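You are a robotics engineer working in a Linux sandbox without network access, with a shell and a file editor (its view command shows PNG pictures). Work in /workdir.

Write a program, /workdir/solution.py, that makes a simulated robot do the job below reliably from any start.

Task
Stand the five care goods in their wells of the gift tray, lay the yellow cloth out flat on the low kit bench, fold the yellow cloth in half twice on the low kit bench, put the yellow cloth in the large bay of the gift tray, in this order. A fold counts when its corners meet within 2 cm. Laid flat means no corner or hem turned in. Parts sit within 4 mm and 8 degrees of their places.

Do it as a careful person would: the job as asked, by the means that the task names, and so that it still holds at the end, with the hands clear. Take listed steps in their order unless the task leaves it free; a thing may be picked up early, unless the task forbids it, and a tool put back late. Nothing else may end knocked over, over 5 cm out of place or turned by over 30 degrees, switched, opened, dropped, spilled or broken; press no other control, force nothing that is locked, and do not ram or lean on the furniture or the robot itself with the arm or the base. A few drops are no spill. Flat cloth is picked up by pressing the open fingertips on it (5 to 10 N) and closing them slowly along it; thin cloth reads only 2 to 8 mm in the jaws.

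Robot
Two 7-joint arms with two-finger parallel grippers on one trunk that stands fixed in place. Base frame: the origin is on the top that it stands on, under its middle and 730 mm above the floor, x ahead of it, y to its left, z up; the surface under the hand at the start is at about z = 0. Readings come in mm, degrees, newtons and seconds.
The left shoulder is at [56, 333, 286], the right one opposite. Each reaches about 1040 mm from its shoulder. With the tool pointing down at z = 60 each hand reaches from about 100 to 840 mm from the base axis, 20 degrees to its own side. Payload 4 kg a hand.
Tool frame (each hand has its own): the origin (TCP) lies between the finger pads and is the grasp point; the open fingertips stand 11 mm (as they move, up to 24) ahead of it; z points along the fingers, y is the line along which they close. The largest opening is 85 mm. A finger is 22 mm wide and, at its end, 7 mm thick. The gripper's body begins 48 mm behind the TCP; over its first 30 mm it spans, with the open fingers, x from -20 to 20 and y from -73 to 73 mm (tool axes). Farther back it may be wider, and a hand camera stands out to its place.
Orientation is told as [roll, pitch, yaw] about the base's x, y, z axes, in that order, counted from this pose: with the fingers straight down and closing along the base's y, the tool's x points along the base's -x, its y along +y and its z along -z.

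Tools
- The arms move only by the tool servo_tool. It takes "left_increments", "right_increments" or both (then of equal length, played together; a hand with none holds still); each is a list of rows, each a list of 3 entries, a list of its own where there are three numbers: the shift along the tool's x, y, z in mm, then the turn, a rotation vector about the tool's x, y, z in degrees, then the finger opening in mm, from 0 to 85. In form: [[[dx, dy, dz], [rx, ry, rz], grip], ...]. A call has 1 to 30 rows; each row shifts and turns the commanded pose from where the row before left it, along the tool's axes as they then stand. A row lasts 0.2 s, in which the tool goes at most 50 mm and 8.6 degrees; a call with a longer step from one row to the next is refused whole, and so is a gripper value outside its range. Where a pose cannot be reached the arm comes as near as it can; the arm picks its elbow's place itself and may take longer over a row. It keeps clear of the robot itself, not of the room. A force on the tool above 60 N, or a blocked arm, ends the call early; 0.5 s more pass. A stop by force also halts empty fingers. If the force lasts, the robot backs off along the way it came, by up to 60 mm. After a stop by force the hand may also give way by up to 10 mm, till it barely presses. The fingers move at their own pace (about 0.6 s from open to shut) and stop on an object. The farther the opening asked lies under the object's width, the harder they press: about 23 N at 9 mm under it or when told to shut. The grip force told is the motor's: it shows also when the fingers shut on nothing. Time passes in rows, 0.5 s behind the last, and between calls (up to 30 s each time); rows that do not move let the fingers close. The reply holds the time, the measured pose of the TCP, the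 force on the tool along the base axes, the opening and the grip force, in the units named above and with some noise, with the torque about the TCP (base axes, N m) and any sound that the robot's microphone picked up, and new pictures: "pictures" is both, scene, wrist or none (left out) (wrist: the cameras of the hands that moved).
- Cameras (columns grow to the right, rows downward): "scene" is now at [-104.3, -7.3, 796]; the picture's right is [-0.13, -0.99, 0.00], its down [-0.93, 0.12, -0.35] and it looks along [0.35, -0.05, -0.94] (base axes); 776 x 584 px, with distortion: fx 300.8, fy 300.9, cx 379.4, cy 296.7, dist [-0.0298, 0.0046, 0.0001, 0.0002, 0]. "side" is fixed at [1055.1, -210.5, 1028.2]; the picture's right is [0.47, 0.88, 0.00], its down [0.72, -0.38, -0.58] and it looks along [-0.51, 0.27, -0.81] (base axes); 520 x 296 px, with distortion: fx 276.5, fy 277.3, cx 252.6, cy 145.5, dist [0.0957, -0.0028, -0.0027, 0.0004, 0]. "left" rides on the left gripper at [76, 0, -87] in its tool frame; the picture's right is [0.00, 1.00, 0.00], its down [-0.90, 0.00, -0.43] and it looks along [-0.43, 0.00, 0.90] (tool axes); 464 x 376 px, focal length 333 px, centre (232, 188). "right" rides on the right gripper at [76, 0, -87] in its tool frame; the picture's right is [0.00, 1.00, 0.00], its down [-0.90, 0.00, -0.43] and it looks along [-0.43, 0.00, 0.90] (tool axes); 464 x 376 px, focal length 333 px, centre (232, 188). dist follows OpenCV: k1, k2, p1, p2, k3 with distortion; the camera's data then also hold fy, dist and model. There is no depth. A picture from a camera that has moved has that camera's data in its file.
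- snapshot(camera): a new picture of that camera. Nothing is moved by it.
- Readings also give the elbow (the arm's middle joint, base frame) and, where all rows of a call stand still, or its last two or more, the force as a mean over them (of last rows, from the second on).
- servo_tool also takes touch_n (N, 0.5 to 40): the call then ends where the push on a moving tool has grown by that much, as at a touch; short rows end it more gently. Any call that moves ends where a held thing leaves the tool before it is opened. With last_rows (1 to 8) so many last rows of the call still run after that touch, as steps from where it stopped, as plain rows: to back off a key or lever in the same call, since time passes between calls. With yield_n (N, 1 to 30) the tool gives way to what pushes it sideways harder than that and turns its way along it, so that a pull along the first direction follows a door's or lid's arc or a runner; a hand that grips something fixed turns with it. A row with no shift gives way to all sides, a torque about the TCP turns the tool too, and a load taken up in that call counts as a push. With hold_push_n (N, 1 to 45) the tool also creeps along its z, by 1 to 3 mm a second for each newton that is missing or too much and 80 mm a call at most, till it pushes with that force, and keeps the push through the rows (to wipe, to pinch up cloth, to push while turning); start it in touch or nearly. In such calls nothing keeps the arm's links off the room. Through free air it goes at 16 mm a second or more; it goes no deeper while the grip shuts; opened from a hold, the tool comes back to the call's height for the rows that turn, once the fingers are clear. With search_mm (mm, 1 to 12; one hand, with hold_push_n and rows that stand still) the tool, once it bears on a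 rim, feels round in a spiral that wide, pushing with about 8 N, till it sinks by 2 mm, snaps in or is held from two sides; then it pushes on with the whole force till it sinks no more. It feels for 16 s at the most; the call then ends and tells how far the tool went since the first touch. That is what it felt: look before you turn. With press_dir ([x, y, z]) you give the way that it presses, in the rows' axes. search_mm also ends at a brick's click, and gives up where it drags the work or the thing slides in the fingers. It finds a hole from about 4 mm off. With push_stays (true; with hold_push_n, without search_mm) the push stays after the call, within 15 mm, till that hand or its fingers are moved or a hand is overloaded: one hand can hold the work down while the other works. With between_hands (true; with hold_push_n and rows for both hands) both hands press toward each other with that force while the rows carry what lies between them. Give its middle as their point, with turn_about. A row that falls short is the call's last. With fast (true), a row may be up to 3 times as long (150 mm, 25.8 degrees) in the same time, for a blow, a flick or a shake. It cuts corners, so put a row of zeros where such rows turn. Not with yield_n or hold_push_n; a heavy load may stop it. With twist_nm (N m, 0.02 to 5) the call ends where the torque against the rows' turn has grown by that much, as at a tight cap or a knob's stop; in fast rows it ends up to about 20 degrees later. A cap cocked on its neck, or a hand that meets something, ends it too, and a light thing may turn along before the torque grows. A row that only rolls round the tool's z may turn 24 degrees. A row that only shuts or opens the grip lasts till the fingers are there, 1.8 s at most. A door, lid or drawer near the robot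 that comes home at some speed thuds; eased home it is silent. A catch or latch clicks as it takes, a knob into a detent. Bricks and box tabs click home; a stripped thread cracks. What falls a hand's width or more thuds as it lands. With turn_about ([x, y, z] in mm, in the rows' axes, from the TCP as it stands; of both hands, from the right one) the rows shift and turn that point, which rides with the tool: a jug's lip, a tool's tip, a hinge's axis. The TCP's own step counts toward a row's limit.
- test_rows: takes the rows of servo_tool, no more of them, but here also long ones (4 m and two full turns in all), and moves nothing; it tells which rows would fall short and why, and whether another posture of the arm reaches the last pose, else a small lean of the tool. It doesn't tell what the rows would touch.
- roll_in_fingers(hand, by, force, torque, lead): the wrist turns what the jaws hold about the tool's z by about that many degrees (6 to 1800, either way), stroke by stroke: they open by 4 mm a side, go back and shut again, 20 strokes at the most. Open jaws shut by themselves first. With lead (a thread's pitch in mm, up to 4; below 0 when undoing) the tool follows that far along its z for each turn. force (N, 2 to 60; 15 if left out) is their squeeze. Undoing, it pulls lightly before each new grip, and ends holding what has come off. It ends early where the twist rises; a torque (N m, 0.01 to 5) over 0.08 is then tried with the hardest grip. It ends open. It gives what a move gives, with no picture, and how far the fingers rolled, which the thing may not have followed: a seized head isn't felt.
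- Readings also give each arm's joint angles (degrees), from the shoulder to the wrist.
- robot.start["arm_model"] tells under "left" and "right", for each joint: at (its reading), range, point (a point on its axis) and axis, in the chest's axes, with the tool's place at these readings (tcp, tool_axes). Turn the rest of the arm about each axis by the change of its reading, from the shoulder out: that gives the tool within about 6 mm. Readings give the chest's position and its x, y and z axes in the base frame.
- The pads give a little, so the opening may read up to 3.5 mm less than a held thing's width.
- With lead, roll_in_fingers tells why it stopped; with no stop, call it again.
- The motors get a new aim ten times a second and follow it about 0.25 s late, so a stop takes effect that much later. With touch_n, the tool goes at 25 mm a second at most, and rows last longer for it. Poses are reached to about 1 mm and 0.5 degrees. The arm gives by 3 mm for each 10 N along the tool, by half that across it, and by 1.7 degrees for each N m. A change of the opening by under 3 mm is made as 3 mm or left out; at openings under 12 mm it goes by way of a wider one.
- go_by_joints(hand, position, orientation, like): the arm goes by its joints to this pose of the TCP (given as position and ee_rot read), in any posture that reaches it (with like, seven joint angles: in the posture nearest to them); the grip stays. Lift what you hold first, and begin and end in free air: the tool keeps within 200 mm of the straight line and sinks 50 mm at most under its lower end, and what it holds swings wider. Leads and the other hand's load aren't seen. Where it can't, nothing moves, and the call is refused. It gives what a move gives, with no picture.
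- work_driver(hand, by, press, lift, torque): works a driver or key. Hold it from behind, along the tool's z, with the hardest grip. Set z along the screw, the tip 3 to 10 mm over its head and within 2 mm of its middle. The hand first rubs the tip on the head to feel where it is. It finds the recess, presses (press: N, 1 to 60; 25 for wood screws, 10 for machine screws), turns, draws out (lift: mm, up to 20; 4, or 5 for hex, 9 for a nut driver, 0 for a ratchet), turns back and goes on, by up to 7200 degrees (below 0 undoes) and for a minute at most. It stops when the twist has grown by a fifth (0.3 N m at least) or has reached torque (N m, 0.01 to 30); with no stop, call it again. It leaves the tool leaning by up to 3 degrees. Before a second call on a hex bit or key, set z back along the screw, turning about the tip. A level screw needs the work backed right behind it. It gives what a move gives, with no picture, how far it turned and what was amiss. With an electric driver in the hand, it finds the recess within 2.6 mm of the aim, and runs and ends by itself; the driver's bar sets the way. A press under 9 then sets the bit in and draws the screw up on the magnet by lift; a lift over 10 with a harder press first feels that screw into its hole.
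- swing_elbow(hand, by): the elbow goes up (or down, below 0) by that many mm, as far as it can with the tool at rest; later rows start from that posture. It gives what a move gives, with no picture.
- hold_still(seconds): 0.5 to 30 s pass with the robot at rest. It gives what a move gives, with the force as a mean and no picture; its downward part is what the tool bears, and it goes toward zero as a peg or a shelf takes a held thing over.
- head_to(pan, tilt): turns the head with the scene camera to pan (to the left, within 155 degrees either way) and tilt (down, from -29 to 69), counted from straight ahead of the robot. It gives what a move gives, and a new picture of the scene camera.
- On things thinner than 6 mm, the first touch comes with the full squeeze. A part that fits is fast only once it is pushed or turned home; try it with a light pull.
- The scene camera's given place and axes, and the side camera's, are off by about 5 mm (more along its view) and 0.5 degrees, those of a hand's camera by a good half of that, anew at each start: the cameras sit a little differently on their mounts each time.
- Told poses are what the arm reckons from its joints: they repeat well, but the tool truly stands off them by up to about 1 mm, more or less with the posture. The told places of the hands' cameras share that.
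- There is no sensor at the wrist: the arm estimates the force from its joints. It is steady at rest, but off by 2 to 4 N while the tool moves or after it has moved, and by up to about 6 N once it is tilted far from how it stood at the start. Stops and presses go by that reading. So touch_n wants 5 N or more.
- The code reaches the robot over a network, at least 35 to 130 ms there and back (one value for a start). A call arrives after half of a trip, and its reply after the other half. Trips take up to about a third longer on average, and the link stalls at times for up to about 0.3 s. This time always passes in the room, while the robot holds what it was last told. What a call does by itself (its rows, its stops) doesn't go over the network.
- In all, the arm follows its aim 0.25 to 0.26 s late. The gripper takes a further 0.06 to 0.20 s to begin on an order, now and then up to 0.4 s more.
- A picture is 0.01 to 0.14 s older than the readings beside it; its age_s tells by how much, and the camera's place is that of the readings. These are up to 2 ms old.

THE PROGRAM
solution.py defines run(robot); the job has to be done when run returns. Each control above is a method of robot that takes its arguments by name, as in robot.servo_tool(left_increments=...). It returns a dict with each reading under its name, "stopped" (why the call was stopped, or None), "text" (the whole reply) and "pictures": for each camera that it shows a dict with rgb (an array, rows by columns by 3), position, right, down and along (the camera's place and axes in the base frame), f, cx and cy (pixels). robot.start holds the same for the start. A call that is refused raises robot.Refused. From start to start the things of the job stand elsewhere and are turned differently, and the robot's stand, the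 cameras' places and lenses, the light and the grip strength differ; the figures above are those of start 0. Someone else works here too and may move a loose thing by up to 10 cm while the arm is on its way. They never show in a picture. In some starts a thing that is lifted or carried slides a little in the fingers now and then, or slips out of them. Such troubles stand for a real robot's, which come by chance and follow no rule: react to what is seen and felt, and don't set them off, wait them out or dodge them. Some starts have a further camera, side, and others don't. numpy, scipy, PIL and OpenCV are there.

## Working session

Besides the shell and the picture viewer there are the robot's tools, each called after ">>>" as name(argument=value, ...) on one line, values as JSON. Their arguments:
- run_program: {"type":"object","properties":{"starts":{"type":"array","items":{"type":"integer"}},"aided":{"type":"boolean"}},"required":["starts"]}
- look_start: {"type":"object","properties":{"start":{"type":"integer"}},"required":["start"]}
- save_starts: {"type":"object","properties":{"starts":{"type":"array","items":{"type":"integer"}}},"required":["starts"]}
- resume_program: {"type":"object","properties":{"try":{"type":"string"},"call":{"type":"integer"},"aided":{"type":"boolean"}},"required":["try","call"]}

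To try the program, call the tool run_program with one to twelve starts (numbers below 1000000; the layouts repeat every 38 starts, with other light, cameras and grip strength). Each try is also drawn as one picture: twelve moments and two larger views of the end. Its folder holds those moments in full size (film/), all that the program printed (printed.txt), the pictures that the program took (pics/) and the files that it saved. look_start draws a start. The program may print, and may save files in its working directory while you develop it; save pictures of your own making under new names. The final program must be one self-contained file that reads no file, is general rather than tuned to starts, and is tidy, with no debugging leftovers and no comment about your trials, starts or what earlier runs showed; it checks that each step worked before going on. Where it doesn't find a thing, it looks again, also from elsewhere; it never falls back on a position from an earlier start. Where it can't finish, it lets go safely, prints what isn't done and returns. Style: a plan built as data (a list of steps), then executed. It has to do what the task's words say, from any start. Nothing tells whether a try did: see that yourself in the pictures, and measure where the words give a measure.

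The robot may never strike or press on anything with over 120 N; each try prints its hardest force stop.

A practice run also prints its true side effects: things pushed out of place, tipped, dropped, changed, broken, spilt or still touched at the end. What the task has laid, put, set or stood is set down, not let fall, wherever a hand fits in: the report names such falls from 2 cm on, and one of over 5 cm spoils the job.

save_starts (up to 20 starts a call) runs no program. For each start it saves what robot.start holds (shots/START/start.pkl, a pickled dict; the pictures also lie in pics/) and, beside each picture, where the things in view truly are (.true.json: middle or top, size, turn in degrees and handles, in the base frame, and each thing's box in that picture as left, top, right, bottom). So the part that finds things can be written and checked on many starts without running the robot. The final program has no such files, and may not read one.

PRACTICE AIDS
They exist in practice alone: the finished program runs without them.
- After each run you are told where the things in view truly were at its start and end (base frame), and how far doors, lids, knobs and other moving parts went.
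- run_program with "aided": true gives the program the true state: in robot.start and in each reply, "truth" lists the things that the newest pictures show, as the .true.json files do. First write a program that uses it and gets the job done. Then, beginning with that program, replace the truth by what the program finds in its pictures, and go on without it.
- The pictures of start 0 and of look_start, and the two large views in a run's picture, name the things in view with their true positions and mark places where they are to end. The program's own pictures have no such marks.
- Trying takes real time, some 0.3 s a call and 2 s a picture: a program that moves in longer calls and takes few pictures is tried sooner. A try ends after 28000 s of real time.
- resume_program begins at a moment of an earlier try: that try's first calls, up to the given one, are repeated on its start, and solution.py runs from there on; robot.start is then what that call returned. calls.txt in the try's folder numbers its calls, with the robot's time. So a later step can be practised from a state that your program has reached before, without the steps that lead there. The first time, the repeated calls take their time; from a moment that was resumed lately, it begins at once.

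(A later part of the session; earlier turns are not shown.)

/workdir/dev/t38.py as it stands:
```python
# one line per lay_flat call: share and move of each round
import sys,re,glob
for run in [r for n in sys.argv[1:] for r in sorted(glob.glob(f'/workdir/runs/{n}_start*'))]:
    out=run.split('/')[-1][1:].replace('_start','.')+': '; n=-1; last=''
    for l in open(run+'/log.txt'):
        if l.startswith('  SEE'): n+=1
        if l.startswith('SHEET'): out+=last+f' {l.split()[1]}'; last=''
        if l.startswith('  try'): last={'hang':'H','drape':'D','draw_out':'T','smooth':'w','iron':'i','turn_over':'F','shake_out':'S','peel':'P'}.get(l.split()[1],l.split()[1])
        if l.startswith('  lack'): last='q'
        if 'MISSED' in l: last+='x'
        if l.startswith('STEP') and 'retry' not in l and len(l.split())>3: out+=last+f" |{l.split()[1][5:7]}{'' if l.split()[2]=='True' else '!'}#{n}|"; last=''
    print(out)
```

>>> run_program(starts=[1,5,9,10,16,28,29,31,35,24,33,4], aided=true)

```text
start 1: the program ran to its end; ended at 651 s after 227 calls; force stops 0; side effects: none; picture: runs/037_start1/film.png
truly, at the start (base frame, mm): tin of table wax middle [405.0, 518.0, 22.0], turned 150.0 degrees; small oil bottle middle [474.0, 485.0, 51.0], turned -55.0 degrees; turned wax dauber middle [431.0, 633.0, 36.0], turned 42.0 degrees; blue filler stick middle [470.0, 543.0, 33.0], turned -91.0 degrees; red rubbing block middle [508.0, 645.0, 24.0], turned 53.0 degrees; yellow cloth middle [692.0, 358.0, 19.0], its own corners [[736.0, 421.0, 1.0], [627.0, 388.0, 1.0], [632.0, 293.0, 18.0], [782.0, 366.0, 2.0]], 26% lying open; low kit bench top [304.0, 92.0, 0.0], turned -135.0 degrees; large bay of the gift tray top [297.0, 396.0, 6.0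], turned -135.0 degrees; care goods board middle [449.0, 588.0, 10.0], turned -139.0 degrees; gift tray middle [322.0, 371.0, 13.0], turned -135.0 degrees
truly, at the end (base frame, mm): tin of table wax middle [405.0, 518.0, 22.0], turned 150.0 degrees; small oil bottle middle [474.0, 485.0, 51.0], turned -55.0 degrees; turned wax dauber middle [431.0, 633.0, 36.0], turned 42.0 degrees; blue filler stick middle [470.0, 543.0, 33.0], turned -91.0 degrees; red rubbing block middle [508.0, 645.0, 24.0], turned 53.0 degrees; yellow cloth middle [407.0, -54.0, 1.0], its own corners [[235.0, 50.0, 6.0], [300.0, -232.0, 1.0], [581.0, -163.0, 1.0], [507.0, 110.0, 9.0]], 98% lying open; low kit bench top [304.0, 92.0, 0.0], turned -135.0 degrees; large bay of the gift tray top [297.0, 396.0, 6.0], turned -135.0 degrees; gift tray middle [322.0, 371.0, 13.0], turned -135.0 degrees
L279 A30 B289! L651!

start 5: the program ran to its end; ended at 415 s after 146 calls; force stops 0; side effects: none; picture: runs/037_start5/film.png
truly, at the start (base frame, mm): tin of table wax middle [481.0, 463.0, 19.0], turned 117.0 degrees; small oil bottle middle [463.0, 719.0, 42.0], turned 158.0 degrees; turned wax dauber middle [472.0, 581.0, 36.0], turned 100.0 degrees; blue filler stick middle [370.0, 538.0, 33.0], turned 68.0 degrees; red rubbing block middle [509.0, 655.0, 15.0], turned -136.0 degrees; yellow cloth middle [671.0, 348.0, 14.0], its own corners [[759.0, 429.0, 1.0], [618.0, 421.0, 1.0], [557.0, 255.0, 2.0], [739.0, 310.0, 1.0]], 37% lying open; low kit bench top [304.0, 92.0, 0.0], turned -135.0 degrees; large bay of the gift tray top [297.0, 396.0, 6.0], turned -135.0 degrees; care goods board middle [436.0, 576.0, 10.0], turned -133.0 degrees; gift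 tray middle [322.0, 371.0, 13.0], turned -135.0 degrees
truly, at the end (base frame, mm): tin of table wax middle [481.0, 463.0, 19.0], turned 117.0 degrees; small oil bottle middle [463.0, 719.0, 42.0], turned 158.0 degrees; turned wax dauber middle [472.0, 581.0, 36.0], turned 100.0 degrees; blue filler stick middle [370.0, 538.0, 33.0], turned 68.0 degrees; red rubbing block middle [509.0, 655.0, 15.0], turned -136.0 degrees; yellow cloth middle [302.0, 393.0, 9.0], its own corners [[309.0, 295.0, 7.0], [301.0, 294.0, 7.0], [303.0, 292.0, 8.0], [304.0, 315.0, 18.0]], 27% lying open; low kit bench top [304.0, 92.0, 0.0], turned -135.0 degrees; large bay of the gift tray top [297.0, 396.0, 6.0], turned -135.0 degrees; gift tray middle [322.0, 371.0, 13.0], turned -135.0 degrees; care goods board middle [436.0, 576.0, 10.0], turned -133.0 degrees; rough oak board middle [42.0, -651.0, 61.0], turned 45.0 degrees
L215 A25 B27 P25

start 9: the program ran to its end; ended at 736 s after 268 calls; force stops 0; side effects: none; picture: runs/037_start9/film.png
truly, at the start (base frame, mm): tin of table wax middle [429.0, 494.0, 22.0], turned 15.0 degrees; small oil bottle middle [506.0, 514.0, 51.0], turned 29.0 degrees; turned wax dauber middle [390.0, 619.0, 36.0], turned 178.0 degrees; blue filler stick middle [377.0, 682.0, 24.0], turned -55.0 degrees; red rubbing block middle [336.0, 546.0, 15.0], turned -135.0 degrees; yellow cloth middle [674.0, 349.0, 16.0], its own corners [[760.0, 417.0, 2.0], [637.0, 401.0, 1.0], [556.0, 279.0, 13.0], [743.0, 306.0, 1.0]], 32% lying open; low kit bench top [304.0, 92.0, 0.0], turned -135.0 degrees; large bay of the gift tray top [297.0, 396.0, 6.0], turned -135.0 degrees; care goods board middle [448.0, 573.0, 10.0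], turned -136.0 degrees; gift tray middle [322.0, 371.0, 13.0], turned -135.0 degrees
truly, at the end (base frame, mm): tin of table wax middle [429.0, 494.0, 22.0], turned 15.0 degrees; small oil bottle middle [506.0, 514.0, 51.0], turned 29.0 degrees; turned wax dauber middle [390.0, 619.0, 36.0], turned 178.0 degrees; blue filler stick middle [377.0, 682.0, 24.0], turned -55.0 degrees; red rubbing block middle [336.0, 546.0, 15.0], turned -135.0 degrees; yellow cloth middle [408.0, -71.0, 2.0], its own corners [[212.0, -61.0, 1.0], [402.0, -275.0, 9.0], [611.0, -85.0, 1.0], [406.0, 91.0, 1.0]], 93% lying open; low kit bench top [304.0, 92.0, 0.0], turned -135.0 degrees; large bay of the gift tray top [297.0, 396.0, 6.0], turned -135.0 degrees; oak pressure bar middle [424.0, -198.0, -205.0], turned -135.0 degrees; maple banding strip middle [488.0, -7.0, -201.0], turned -45.0 degrees; walnut banding strip middle [537.0, 42.0, -201.0], turned -45.0 degrees; cork pad middle [587.0, 92.0, -201.0], turned -45.0 degrees; banding parts board middle [361.0, -134.0, -214.0], turned -135.0 degrees
L736!

start 10: the program ran to its end; ended at 479 s after 166 calls; force stops 0; side effects: none; picture: runs/037_start10/film.png
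truly, at the start (base frame, mm): tin of table wax middle [388.0, 523.0, 22.0], turned -107.0 degrees; small oil bottle middle [473.0, 559.0, 51.0], turned 70.0 degrees; turned wax dauber middle [526.0, 635.0, 27.0], turned 84.0 degrees; blue filler stick middle [567.0, 558.0, 24.0], turned -78.0 degrees; red rubbing block middle [407.0, 676.0, 24.0], turned -87.0 degrees; yellow cloth middle [671.0, 370.0, 20.0], its own corners [[718.0, 443.0, 1.0], [608.0, 413.0, 1.0], [611.0, 292.0, 1.0], [757.0, 363.0, 3.0]], 26% lying open; low kit bench top [304.0, 92.0, 0.0], turned -135.0 degrees; large bay of the gift tray top [297.0, 396.0, 6.0], turned -135.0 degrees; care goods board middle [435.0, 583.0, 10.0], turned -135.0 degrees; gift tray middle [322.0, 371.0, 13.0], turned -135.0 degrees
truly, at the end (base frame, mm): tin of table wax middle [388.0, 523.0, 22.0], turned -107.0 degrees; small oil bottle middle [473.0, 559.0, 51.0], turned 70.0 degrees; turned wax dauber middle [526.0, 635.0, 27.0], turned 84.0 degrees; blue filler stick middle [567.0, 558.0, 24.0], turned -78.0 degrees; red rubbing block middle [407.0, 676.0, 24.0], turned -87.0 degrees; yellow cloth middle [300.0, 396.0, 9.0], its own corners [[297.0, 296.0, 12.0], [300.0, 296.0, 13.0], [303.0, 300.0, 8.0], [299.0, 299.0, 11.0]], 26% lying open; low kit bench top [304.0, 92.0, 0.0], turned -135.0 degrees; large bay of the gift tray top [297.0, 396.0, 6.0], turned -135.0 degrees; gift tray middle [322.0, 371.0, 13.0], turned -135.0 degrees; care goods board middle [435.0, 583.0, 10.0], turned -135.0 degrees; rough oak board middle [42.0, -651.0, 61.0], turned 45.0 degrees
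L278 A9 B13 P8

start 16: the program ran to its end; ended at 675 s after 243 calls; force stops 0; side effects: none; picture: runs/037_start16/film.png
truly, at the start (base frame, mm): tin of table wax middle [493.0, 487.0, 20.0], turned 97.0 degrees; small oil bottle middle [370.0, 486.0, 38.0], turned -67.0 degrees; turned wax dauber middle [399.0, 634.0, 36.0], turned 71.0 degrees; blue filler stick middle [492.0, 634.0, 33.0], turned 172.0 degrees; red rubbing block middle [313.0, 651.0, 13.0], turned 125.0 degrees; yellow cloth middle [676.0, 390.0, 20.0], its own corners [[757.0, 440.0, 1.0], [645.0, 414.0, 1.0], [575.0, 341.0, 1.0], [765.0, 333.0, 4.0]], 28% lying open; low kit bench top [304.0, 92.0, 0.0], turned -135.0 degrees; large bay of the gift tray top [297.0, 396.0, 6.0], turned -135.0 degrees; care goods board middle [435.0, 583.0, 10.0], turned -135.0 degrees
truly, at the end (base frame, mm): tin of table wax middle [493.0, 487.0, 20.0], turned 97.0 degrees; small oil bottle middle [370.0, 486.0, 38.0], turned -67.0 degrees; turned wax dauber middle [399.0, 634.0, 36.0], turned 71.0 degrees; blue filler stick middle [492.0, 634.0, 33.0], turned 172.0 degrees; red rubbing block middle [313.0, 651.0, 13.0], turned 125.0 degrees; yellow cloth middle [366.0, -61.0, 3.0], its own corners [[530.0, -176.0, 1.0], [481.0, 98.0, 7.0], [193.0, 53.0, 1.0], [308.0, -212.0, 1.0]], 89% lying open; low kit bench top [304.0, 92.0, 0.0], turned -135.0 degrees; large bay of the gift tray top [297.0, 396.0, 6.0], turned -135.0 degrees; gift tray middle [322.0, 371.0, 13.0], turned -135.0 degrees
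L158 A6 B57 P58! L674!

start 28: the program ran to its end; ended at 358 s after 120 calls; force stops 0; side effects: none; picture: runs/037_start28/film.png
truly, at the start (base frame, mm): tin of table wax middle [414.0, 491.0, 22.0], turned -126.0 degrees; small oil bottle middle [568.0, 660.0, 17.0], turned -47.0 degrees; turned wax dauber middle [335.0, 617.0, 36.0], turned 37.0 degrees; blue filler stick middle [468.0, 576.0, 33.0], turned 7.0 degrees; red rubbing block middle [453.0, 670.0, 24.0], turned 170.0 degrees; yellow cloth middle [587.0, 429.0, 16.0], its own corners [[659.0, 483.0, 2.0], [541.0, 481.0, 1.0], [499.0, 391.0, 1.0], [708.0, 408.0, 4.0]], 32% lying open; low kit bench top [304.0, 92.0, 0.0], turned -135.0 degrees; large bay of the gift tray top [297.0, 396.0, 6.0], turned -135.0 degrees; gift tray middle [322.0, 371.0, 13.0], turned -135.0 degrees; care goods board middle [435.0, 583.0, 10.0], turned -135.0 degrees
truly, at the end (base frame, mm): tin of table wax middle [414.0, 491.0, 22.0], turned -126.0 degrees; small oil bottle middle [568.0, 660.0, 17.0], turned -47.0 degrees; turned wax dauber middle [335.0, 617.0, 36.0], turned 37.0 degrees; blue filler stick middle [468.0, 576.0, 33.0], turned 7.0 degrees; red rubbing block middle [453.0, 670.0, 24.0], turned 170.0 degrees; yellow cloth middle [297.0, 396.0, 9.0], its own corners [[298.0, 298.0, 7.0], [291.0, 301.0, 8.0], [287.0, 296.0, 11.0], [290.0, 297.0, 12.0]], 26% lying open; low kit bench top [304.0, 92.0, 0.0], turned -135.0 degrees; large bay of the gift tray top [297.0, 396.0, 6.0], turned -135.0 degrees; gift tray middle [322.0, 371.0, 13.0], turned -135.0 degrees; care goods board middle [435.0, 583.0, 10.0], turned -135.0 degrees; rough oak board middle [42.0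, -651.0, 61.0], turned 45.0 degrees
L157 A4 B11 P12

start 29: the program ran to its end; ended at 576 s after 206 calls; force stops 0; side effects: none; picture: runs/037_start29/film.png
truly, at the start (base frame, mm): tin of table wax middle [534.0, 530.0, 22.0], turned -178.0 degrees; small oil bottle middle [382.0, 586.0, 51.0], turned -41.0 degrees; turned wax dauber middle [434.0, 658.0, 36.0], turned 23.0 degrees; blue filler stick middle [514.0, 651.0, 24.0], turned 110.0 degrees; red rubbing block middle [399.0, 511.0, 24.0], turned -62.0 degrees; yellow cloth middle [633.0, 369.0, 16.0], its own corners [[708.0, 441.0, 2.0], [591.0, 420.0, 2.0], [558.0, 277.0, 28.0], [748.0, 352.0, 3.0]], 32% lying open; low kit bench top [304.0, 92.0, 0.0], turned -135.0 degrees; large bay of the gift tray top [297.0, 396.0, 6.0], turned -135.0 degrees; care goods board middle [439.0, 556.0, 10.0], turned -131.0 degrees; gift tray middle [322.0, 371.0, 13.0], turned -135.0 degrees
truly, at the end (base frame, mm): tin of table wax middle [534.0, 530.0, 22.0], turned -178.0 degrees; small oil bottle middle [382.0, 586.0, 51.0], turned -41.0 degrees; turned wax dauber middle [434.0, 658.0, 36.0], turned 23.0 degrees; blue filler stick middle [514.0, 651.0, 24.0], turned 110.0 degrees; red rubbing block middle [399.0, 511.0, 24.0], turned -62.0 degrees; yellow cloth middle [301.0, 396.0, 11.0], its own corners [[291.0, 300.0, 7.0], [292.0, 300.0, 8.0], [307.0, 300.0, 7.0], [291.0, 308.0, 7.0]], 27% lying open; low kit bench top [304.0, 92.0, 0.0], turned -135.0 degrees; large bay of the gift tray top [297.0, 396.0, 6.0], turned -135.0 degrees; gift tray middle [322.0, 371.0, 13.0], turned -135.0 degrees; care goods board middle [439.0, 556.0, 10.0], turned -131.0 degrees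; rough oak board middle [42.0, -651.0, 61.0], turned 45.0 degrees
L276 A6 B11 P18

start 31: the program ran to its end; ended at 649 s after 231 calls; force stops 0; side effects: none; picture: runs/037_start31/film.png
truly, at the start (base frame, mm): tin of table wax middle [454.0, 462.0, 22.0], turned -129.0 degrees; small oil bottle middle [514.0, 579.0, 51.0], turned -65.0 degrees; turned wax dauber middle [399.0, 526.0, 36.0], turned -176.0 degrees; blue filler stick middle [389.0, 691.0, 24.0], turned -140.0 degrees; red rubbing block middle [355.0, 624.0, 21.0], turned -85.0 degrees; yellow cloth middle [642.0, 335.0, 18.0], its own corners [[720.0, 365.0, 7.0], [613.0, 392.0, 1.0], [532.0, 247.0, 1.0], [721.0, 298.0, 5.0]], 33% lying open; low kit bench top [269.0, 57.0, 0.0], turned -135.0 degrees; large bay of the gift tray top [262.0, 361.0, 6.0], turned -135.0 degrees; care goods board middle [434.0, 540.0, 10.0], turned -129.0 degrees; gift tray middle [286.0, 336.0, 13.0], turned -135.0 degrees
truly, at the end (base frame, mm): tin of table wax middle [454.0, 462.0, 22.0], turned -129.0 degrees; small oil bottle middle [514.0, 579.0, 51.0], turned -65.0 degrees; turned wax dauber middle [399.0, 526.0, 36.0], turned -176.0 degrees; blue filler stick middle [389.0, 691.0, 24.0], turned -140.0 degrees; red rubbing block middle [355.0, 624.0, 21.0], turned -85.0 degrees; yellow cloth middle [377.0, -55.0, 2.0], its own corners [[554.0, -149.0, 1.0], [277.0, -232.0, 1.0], [203.0, 51.0, 3.0], [486.0, 115.0, 4.0]], 97% lying open; low kit bench top [269.0, 57.0, 0.0], turned -135.0 degrees; large bay of the gift tray top [262.0, 361.0, 6.0], turned -135.0 degrees; gift tray middle [286.0, 336.0, 13.0], turned -135.0 degrees
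L308 A9 B26! L648!

start 35: the program ran to its end; ended at 361 s after 121 calls; force stops 0; side effects: none; picture: runs/037_start35/film.png
truly, at the start (base frame, mm): tin of table wax middle [504.0, 497.0, 20.0], turned -22.0 degrees; small oil bottle middle [588.0, 510.0, 17.0], turned -134.0 degrees; turned wax dauber middle [332.0, 615.0, 36.0], turned -170.0 degrees; blue filler stick middle [381.0, 545.0, 33.0], turned 162.0 degrees; red rubbing block middle [441.0, 637.0, 24.0], turned 50.0 degrees; yellow cloth middle [638.0, 370.0, 15.0], its own corners [[694.0, 451.0, 1.0], [581.0, 419.0, 1.0], [620.0, 323.0, 37.0], [731.0, 340.0, 2.0]], 32% lying open; low kit bench top [304.0, 92.0, 0.0], turned -135.0 degrees; large bay of the gift tray top [297.0, 396.0, 6.0], turned -135.0 degrees; care goods board middle [439.0, 588.0, 10.0], turned -131.0 degrees; gift tray middle [322.0, 371.0, 13.0], turned -135.0 degrees
truly, at the end (base frame, mm): tin of table wax middle [504.0, 497.0, 20.0], turned -22.0 degrees; small oil bottle middle [588.0, 510.0, 17.0], turned -134.0 degrees; turned wax dauber middle [332.0, 615.0, 36.0], turned -170.0 degrees; blue filler stick middle [381.0, 545.0, 33.0], turned 162.0 degrees; red rubbing block middle [441.0, 637.0, 24.0], turned 50.0 degrees; yellow cloth middle [304.0, 397.0, 9.0], its own corners [[309.0, 299.0, 7.0], [304.0, 299.0, 7.0], [307.0, 297.0, 8.0], [301.0, 304.0, 19.0]], 26% lying open; low kit bench top [304.0, 92.0, 0.0], turned -135.0 degrees; large bay of the gift tray top [297.0, 396.0, 6.0], turned -135.0 degrees; gift tray middle [322.0, 371.0, 13.0], turned -135.0 degrees; care goods board middle [439.0, 588.0, 10.0], turned -131.0 degrees; rough oak board middle [42.0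, -651.0, 61.0], turned 45.0 degrees
L148 A13 B16 P15

start 24: the program ran to its end; ended at 426 s after 145 calls; force stops 0; side effects: none; picture: runs/037_start24/film.png
truly, at the start (base frame, mm): tin of table wax middle [398.0, 649.0, 22.0], turned 69.0 degrees; small oil bottle middle [421.0, 482.0, 51.0], turned -3.0 degrees; turned wax dauber middle [414.0, 566.0, 36.0], turned -175.0 degrees; blue filler stick middle [482.0, 592.0, 33.0], turned -171.0 degrees; red rubbing block middle [498.0, 635.0, 24.0], turned -131.0 degrees; yellow cloth middle [656.0, 394.0, 15.0], its own corners [[699.0, 459.0, 1.0], [602.0, 414.0, 1.0], [599.0, 297.0, 3.0], [750.0, 394.0, 2.0]], 31% lying open; low kit bench top [304.0, 92.0, 0.0], turned -135.0 degrees; large bay of the gift tray top [297.0, 396.0, 6.0], turned -135.0 degrees; care goods board middle [448.0, 574.0, 10.0], turned -137.0 degrees; gift tray middle [322.0, 371.0, 13.0], turned -135.0 degrees
truly, at the end (base frame, mm): tin of table wax middle [398.0, 649.0, 22.0], turned 69.0 degrees; small oil bottle middle [424.0, 483.0, 51.0], turned -9.0 degrees; turned wax dauber middle [414.0, 566.0, 36.0], turned -175.0 degrees; blue filler stick middle [482.0, 592.0, 33.0], turned -171.0 degrees; red rubbing block middle [498.0, 635.0, 24.0], turned -131.0 degrees; yellow cloth middle [300.0, 397.0, 9.0], its own corners [[300.0, 295.0, 8.0], [304.0, 302.0, 10.0], [299.0, 300.0, 8.0], [294.0, 303.0, 8.0]], 26% lying open; low kit bench top [304.0, 92.0, 0.0], turned -135.0 degrees; large bay of the gift tray top [297.0, 396.0, 6.0], turned -135.0 degrees; gift tray middle [322.0, 371.0, 13.0], turned -135.0 degrees; care goods board middle [448.0, 574.0, 10.0], turned -137.0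 degrees; rough oak board middle [42.0, -651.0, 61.0], turned 45.0 degrees
L204 A8 B10 P10

start 33: the program ran to its end; ended at 383 s after 127 calls; force stops 0; side effects: none; picture: runs/037_start33/film.png
truly, at the start (base frame, mm): tin of table wax middle [443.0, 465.0, 22.0], turned 4.0 degrees; small oil bottle middle [494.0, 552.0, 51.0], turned 147.0 degrees; turned wax dauber middle [465.0, 610.0, 36.0], turned -124.0 degrees; blue filler stick middle [352.0, 525.0, 24.0], turned 72.0 degrees; red rubbing block middle [353.0, 629.0, 24.0], turned 144.0 degrees; yellow cloth middle [654.0, 421.0, 18.0], its own corners [[702.0, 498.0, 1.0], [583.0, 478.0, 1.0], [654.0, 258.0, 12.0], [752.0, 401.0, 3.0]], 32% lying open; low kit bench top [304.0, 92.0, 0.0], turned -135.0 degrees; large bay of the gift tray top [297.0, 396.0, 6.0], turned -135.0 degrees; care goods board middle [435.0, 583.0, 10.0], turned -135.0 degrees; gift tray middle [322.0, 371.0, 13.0], turned -135.0 degrees
truly, at the end (base frame, mm): tin of table wax middle [443.0, 465.0, 22.0], turned 4.0 degrees; small oil bottle middle [494.0, 552.0, 51.0], turned 147.0 degrees; turned wax dauber middle [465.0, 610.0, 36.0], turned -124.0 degrees; blue filler stick middle [352.0, 525.0, 24.0], turned 72.0 degrees; red rubbing block middle [353.0, 629.0, 24.0], turned 144.0 degrees; yellow cloth middle [299.0, 398.0, 9.0], its own corners [[303.0, 300.0, 7.0], [296.0, 321.0, 9.0], [295.0, 299.0, 8.0], [298.0, 302.0, 18.0]], 27% lying open; low kit bench top [304.0, 92.0, 0.0], turned -135.0 degrees; large bay of the gift tray top [297.0, 396.0, 6.0], turned -135.0 degrees; gift tray middle [322.0, 371.0, 13.0], turned -135.0 degrees; care goods board middle [435.0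, 583.0, 10.0], turned -135.0 degrees; rough oak board middle [42.0, -651.0, 61.0], turned 45.0 degrees
L179 A25 B26 P22

start 4: the program ran to its end; ended at 407 s after 141 calls; force stops 0; side effects: none; picture: runs/037_start4/film.png
truly, at the start (base frame, mm): tin of table wax middle [521.0, 518.0, 22.0], turned -85.0 degrees; small oil bottle middle [634.0, 542.0, 17.0], turned 55.0 degrees; turned wax dauber middle [427.0, 557.0, 36.0], turned 104.0 degrees; blue filler stick middle [534.0, 602.0, 33.0], turned -49.0 degrees; red rubbing block middle [369.0, 680.0, 15.0], turned 131.0 degrees; yellow cloth middle [648.0, 393.0, 16.0], its own corners [[703.0, 460.0, 4.0], [588.0, 440.0, 1.0], [579.0, 315.0, 14.0], [731.0, 379.0, 2.0]], 28% lying open; low kit bench top [304.0, 92.0, 0.0], turned -135.0 degrees; large bay of the gift tray top [297.0, 396.0, 6.0], turned -135.0 degrees; care goods board middle [471.0, 591.0, 10.0], turned -125.0 degrees; gift tray middle [322.0, 371.0, 13.0], turned -135.0 degrees
truly, at the end (base frame, mm): tin of table wax middle [521.0, 518.0, 22.0], turned -85.0 degrees; small oil bottle middle [634.0, 542.0, 17.0], turned 55.0 degrees; turned wax dauber middle [427.0, 557.0, 36.0], turned 104.0 degrees; blue filler stick middle [534.0, 602.0, 33.0], turned -49.0 degrees; red rubbing block middle [369.0, 680.0, 15.0], turned 131.0 degrees; yellow cloth middle [298.0, 396.0, 9.0], its own corners [[291.0, 294.0, 8.0], [297.0, 298.0, 11.0], [300.0, 299.0, 7.0], [294.0, 302.0, 8.0]], 27% lying open; low kit bench top [304.0, 92.0, 0.0], turned -135.0 degrees; large bay of the gift tray top [297.0, 396.0, 6.0], turned -135.0 degrees; gift tray middle [322.0, 371.0, 13.0], turned -135.0 degrees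; care goods board middle [471.0, 591.0, 10.0], turned -125.0 degrees; rough oak board middle [42.0, -651.0, 61.0], turned 45.0 degrees
L202 A5 B24 P10
```

```bash
cd /workdir/dev; export OMP_NUM_THREADS=1; python t38.py 037; python t28.py 2 037
```

```text
37.1:  23T 26T 27H 45H 87H 95q 97q |la#6| 48 |on#7|x 44 47x 46 48 |ag!#11| 48H 92i 95q |la!#14|
37.10:  22T 31T 46H 82H 96q 97i 96q |la#6| 49 |on#7| 25 |ag#8| 24 24 |#10|
37.16:  24T 41H 95q 97q |la#3| 49 |on#4|x 47 48 26 |ag#7|x 26 |!#8| 26P 31H 39H 42H 45H |la!#15|
37.24:  27T 39H 89H 96q 97q |la#4| 48 |on#5| 24 |ag#6| 24 24 |#8|
37.28:  28T 82H 96q 97q |la#3| 49 |on#4| 24 |ag#5| 24 24 |#7|
37.29:  28T 83Hx 83H 63H 92q 94q 97q |la#6| 49 |on#7|x 48 48 25 |ag#10| 24 24 |#12|
37.31:  29T 38H 81H 81H 83H 96q 97q |la#6| 49 |on#7| 26 |ag!#8| 25P 34H 49H 87H |la!#12|
37.33:  29T 54H 94q 97q |la#4| 49 |on#5| 25 |ag#6| 25 25 |#8|
37.35:  29T 50H 95q 97q |la#3| 48 |on#4| 24 |ag#5| 24 24 |#7|
37.4:  24T 62H 88H 97q 98q |la#4| 49 |on#5| 25 |ag#6| 24 24 |#8|
37.5:  33T 81H 95i 93q 95q 95q |la#5| 49 |on#6| 25 |ag#7| 24 24 |#9|
37.9:  29T 68H 92i 29Hx 28H 29H 58H 81P 30H 80H 91i 32H 53H 61H |la!#16|
37.1  f1 len -5/-17/3/-1 lat -5/-33/-13/0 w  hang  end len -281/-282/-3/0 lat 0/-33/-82/-75 = 291
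37.1  f1 len -6/-13/1/2 lat 0/-32/-12/-5 w  hang  end len -281/-284/-3/0 lat 0/-34/-76/-67 = 289
37.10  f1 len 0/-3/6/4 lat 0/-4/-12/-3 w [4.0,2.5] hang -5/-3/0/-6 end len -12/-7/0/-4 lat 0/-7/-3/0 = 13
37.16  f1 len -2/-7/6/1 lat 0/-2/-10/-7 w  hang  end len -283/-279/0/-7 lat 0/-1/-81/-80 = 294
37.16  f1 len -2/-6/2/-5 lat 0/0/0/-1 w [2.9,1.9] hang -30/-30/0/-28 end len -54/-42/0/-24 lat 0/-6/-17/-13 = 57
37.24  f1 len 1/-5/4/-3 lat 0/-4/-5/-1 w [3.6,1.5] hang -6/-3/0/-12 end len -9/-5/0/-9 lat -2/-7/-1/0 = 10
37.28  f1 len -3/-3/-2/-1 lat -7/-10/-3/0 w [2.4,2.4] hang 0/-2/0/-6 end len -8/-8/0/-5 lat -6/-10/-2/0 = 11
37.29  f1 len 0/1/-1/-3 lat 0/-6/-8/-5 w  hang  end len -283/-283/0/-3 lat 0/0/-88/-82 = 296
37.29  f1 len 0/0/3/-2 lat 0/0/-7/-2 w [3.0,2.3] hang -7/0/-1/-9 end len -10/-1/0/-4 lat 0/-3/-5/-1 = 11
37.31  f1 len -3/-4/5/1 lat -2/-4/-5/0 w [3.3,1.5] hang -19/-4/0/-17 end len -21/-3/0/-16 lat -6/-23/-8/0 = 26
37.33  f1 len 1/-21/8/-1 lat 0/-13/-5/-1 w [3.2,2.3] hang -6/-13/0/-10 end len -9/-16/0/-9 lat 0/-22/-1/0 = 26
37.35  f1 len 1/-5/4/-1 lat 0/-2/-11/-12 w [4.9,2.4] hang -4/0/0/-9 end len -12/-4/0/-6 lat 0/-5/-1/-3 = 16
37.4  f1 len -2/-5/5/2 lat 0/-2/-2/0 w [3.1,2.4] hang -18/-14/0/-20 end len -23/-17/0/-14 lat 0/-6/-7/-3 = 24
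37.5  f1 len 2/-5/6/-9 lat 0/-3/-10/-19 w [2.8,2.4] hang -6/-3/0/-17 end len -8/-2/0/-18 lat -1/-5/0/-10 = 27
```

```bash
cd /workdir; ls; ls dev; wc -l dev/*.py | tail -80
```

```text
__pycache__
dev
pics
runs
shots
solution.py
start0
a.png
b.png
base.py
base0.py
cloth.py
cloth_019.py
cloth_023.py
cloth_025.py
cloth_028.py
cloth_029.py
cloth_031.py
cloth_old.py
cols.pkl
data.py
dbg.py
e1.py
e2.py
ed.py
find.py
goods.py
hv.py
last.sh
mk.sh
mock.py
mont.py
poses.pkl
rv.py
sheet.py
sheet_old.py
st.sh
starts.py
sv.py
t1.py
t10.py
t11.py
t12.py
t13.py
t14.py
t15.py
t16.py
t17.py
t18.py
t19.py
t2.py
t20.py
t21.py
t22.py
t23.py
t24.py
t25.py
t26.py
t27.py
t28.py
t29.py
t3.py
t30.py
t31.py
t32.py
t33.py
t34.py
t35.py
t36.py
t37.py
t38.py
t39.py
t4.py
t40.py
t41.py
t42.py
t43.py
t44.py
t45.py
t46.py
t47.py
t48.py
t49.py
t5.py
t50.py
t51.py
t52.py
t53.py
t54.py
t6.py
t7.py
t8.py
t9.py
tips.pkl
truth.py
vis.py
x1.py
x2.py
x3.py
x4.py
x5.py
x6.py
x7.py
x8.py
x9.py
xlib.py
xs.py
    30 dev/e2.py
     4 dev/ed.py
   149 dev/find.py
   403 dev/goods.py
    14 dev/hv.py
    30 dev/mock.py
    15 dev/mont.py
    14 dev/rv.py
   156 dev/sheet.py
   108 dev/sheet_old.py
     4 dev/starts.py
    39 dev/sv.py
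    31 dev/t1.py
    16 dev/t10.py
    30 dev/t11.py
    15 dev/t12.py
     9 dev/t13.py
    13 dev/t14.py
    10 dev/t15.py
    18 dev/t16.py
     7 dev/t17.py
    29 dev/t18.py
    10 dev/t19.py
    12 dev/t2.py
    15 dev/t20.py
    13 dev/t21.py
    11 dev/t22.py
    10 dev/t23.py
    16 dev/t24.py
     8 dev/t25.py
     9 dev/t26.py
    13 dev/t27.py
    21 dev/t28.py
    11 dev/t29.py
    46 dev/t3.py
    17 dev/t30.py
    11 dev/t31.py
    23 dev/t32.py
    23 dev/t33.py
    11 dev/t34.py
    15 dev/t35.py
    18 dev/t36.py
    13 dev/t37.py
    12 dev/t38.py
    23 dev/t39.py
    11 dev/t4.py
    10 dev/t40.py
    23 dev/t41.py
     8 dev/t42.py
     7 dev/t43.py
    13 dev/t44.py
    10 dev/t45.py
     9 dev/t46.py
    12 dev/t47.py
     7 dev/t48.py
    17 dev/t49.py
     8 dev/t5.py
     5 dev/t50.py
    17 dev/t51.py
     7 dev/t52.py
    13 dev/t53.py
    20 dev/t54.py
    13 dev/t6.py
    34 dev/t7.py
     9 dev/t8.py
    25 dev/t9.py
     7 dev/truth.py
   380 dev/vis.py
    33 dev/x1.py
    13 dev/x2.py
    22 dev/x3.py
     4 dev/x4.py
     5 dev/x5.py
    83 dev/x6.py
    14 dev/x7.py
    23 dev/x8.py
    12 dev/x9.py
    66 dev/xlib.py
    41 dev/xs.py
  6803 total
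```

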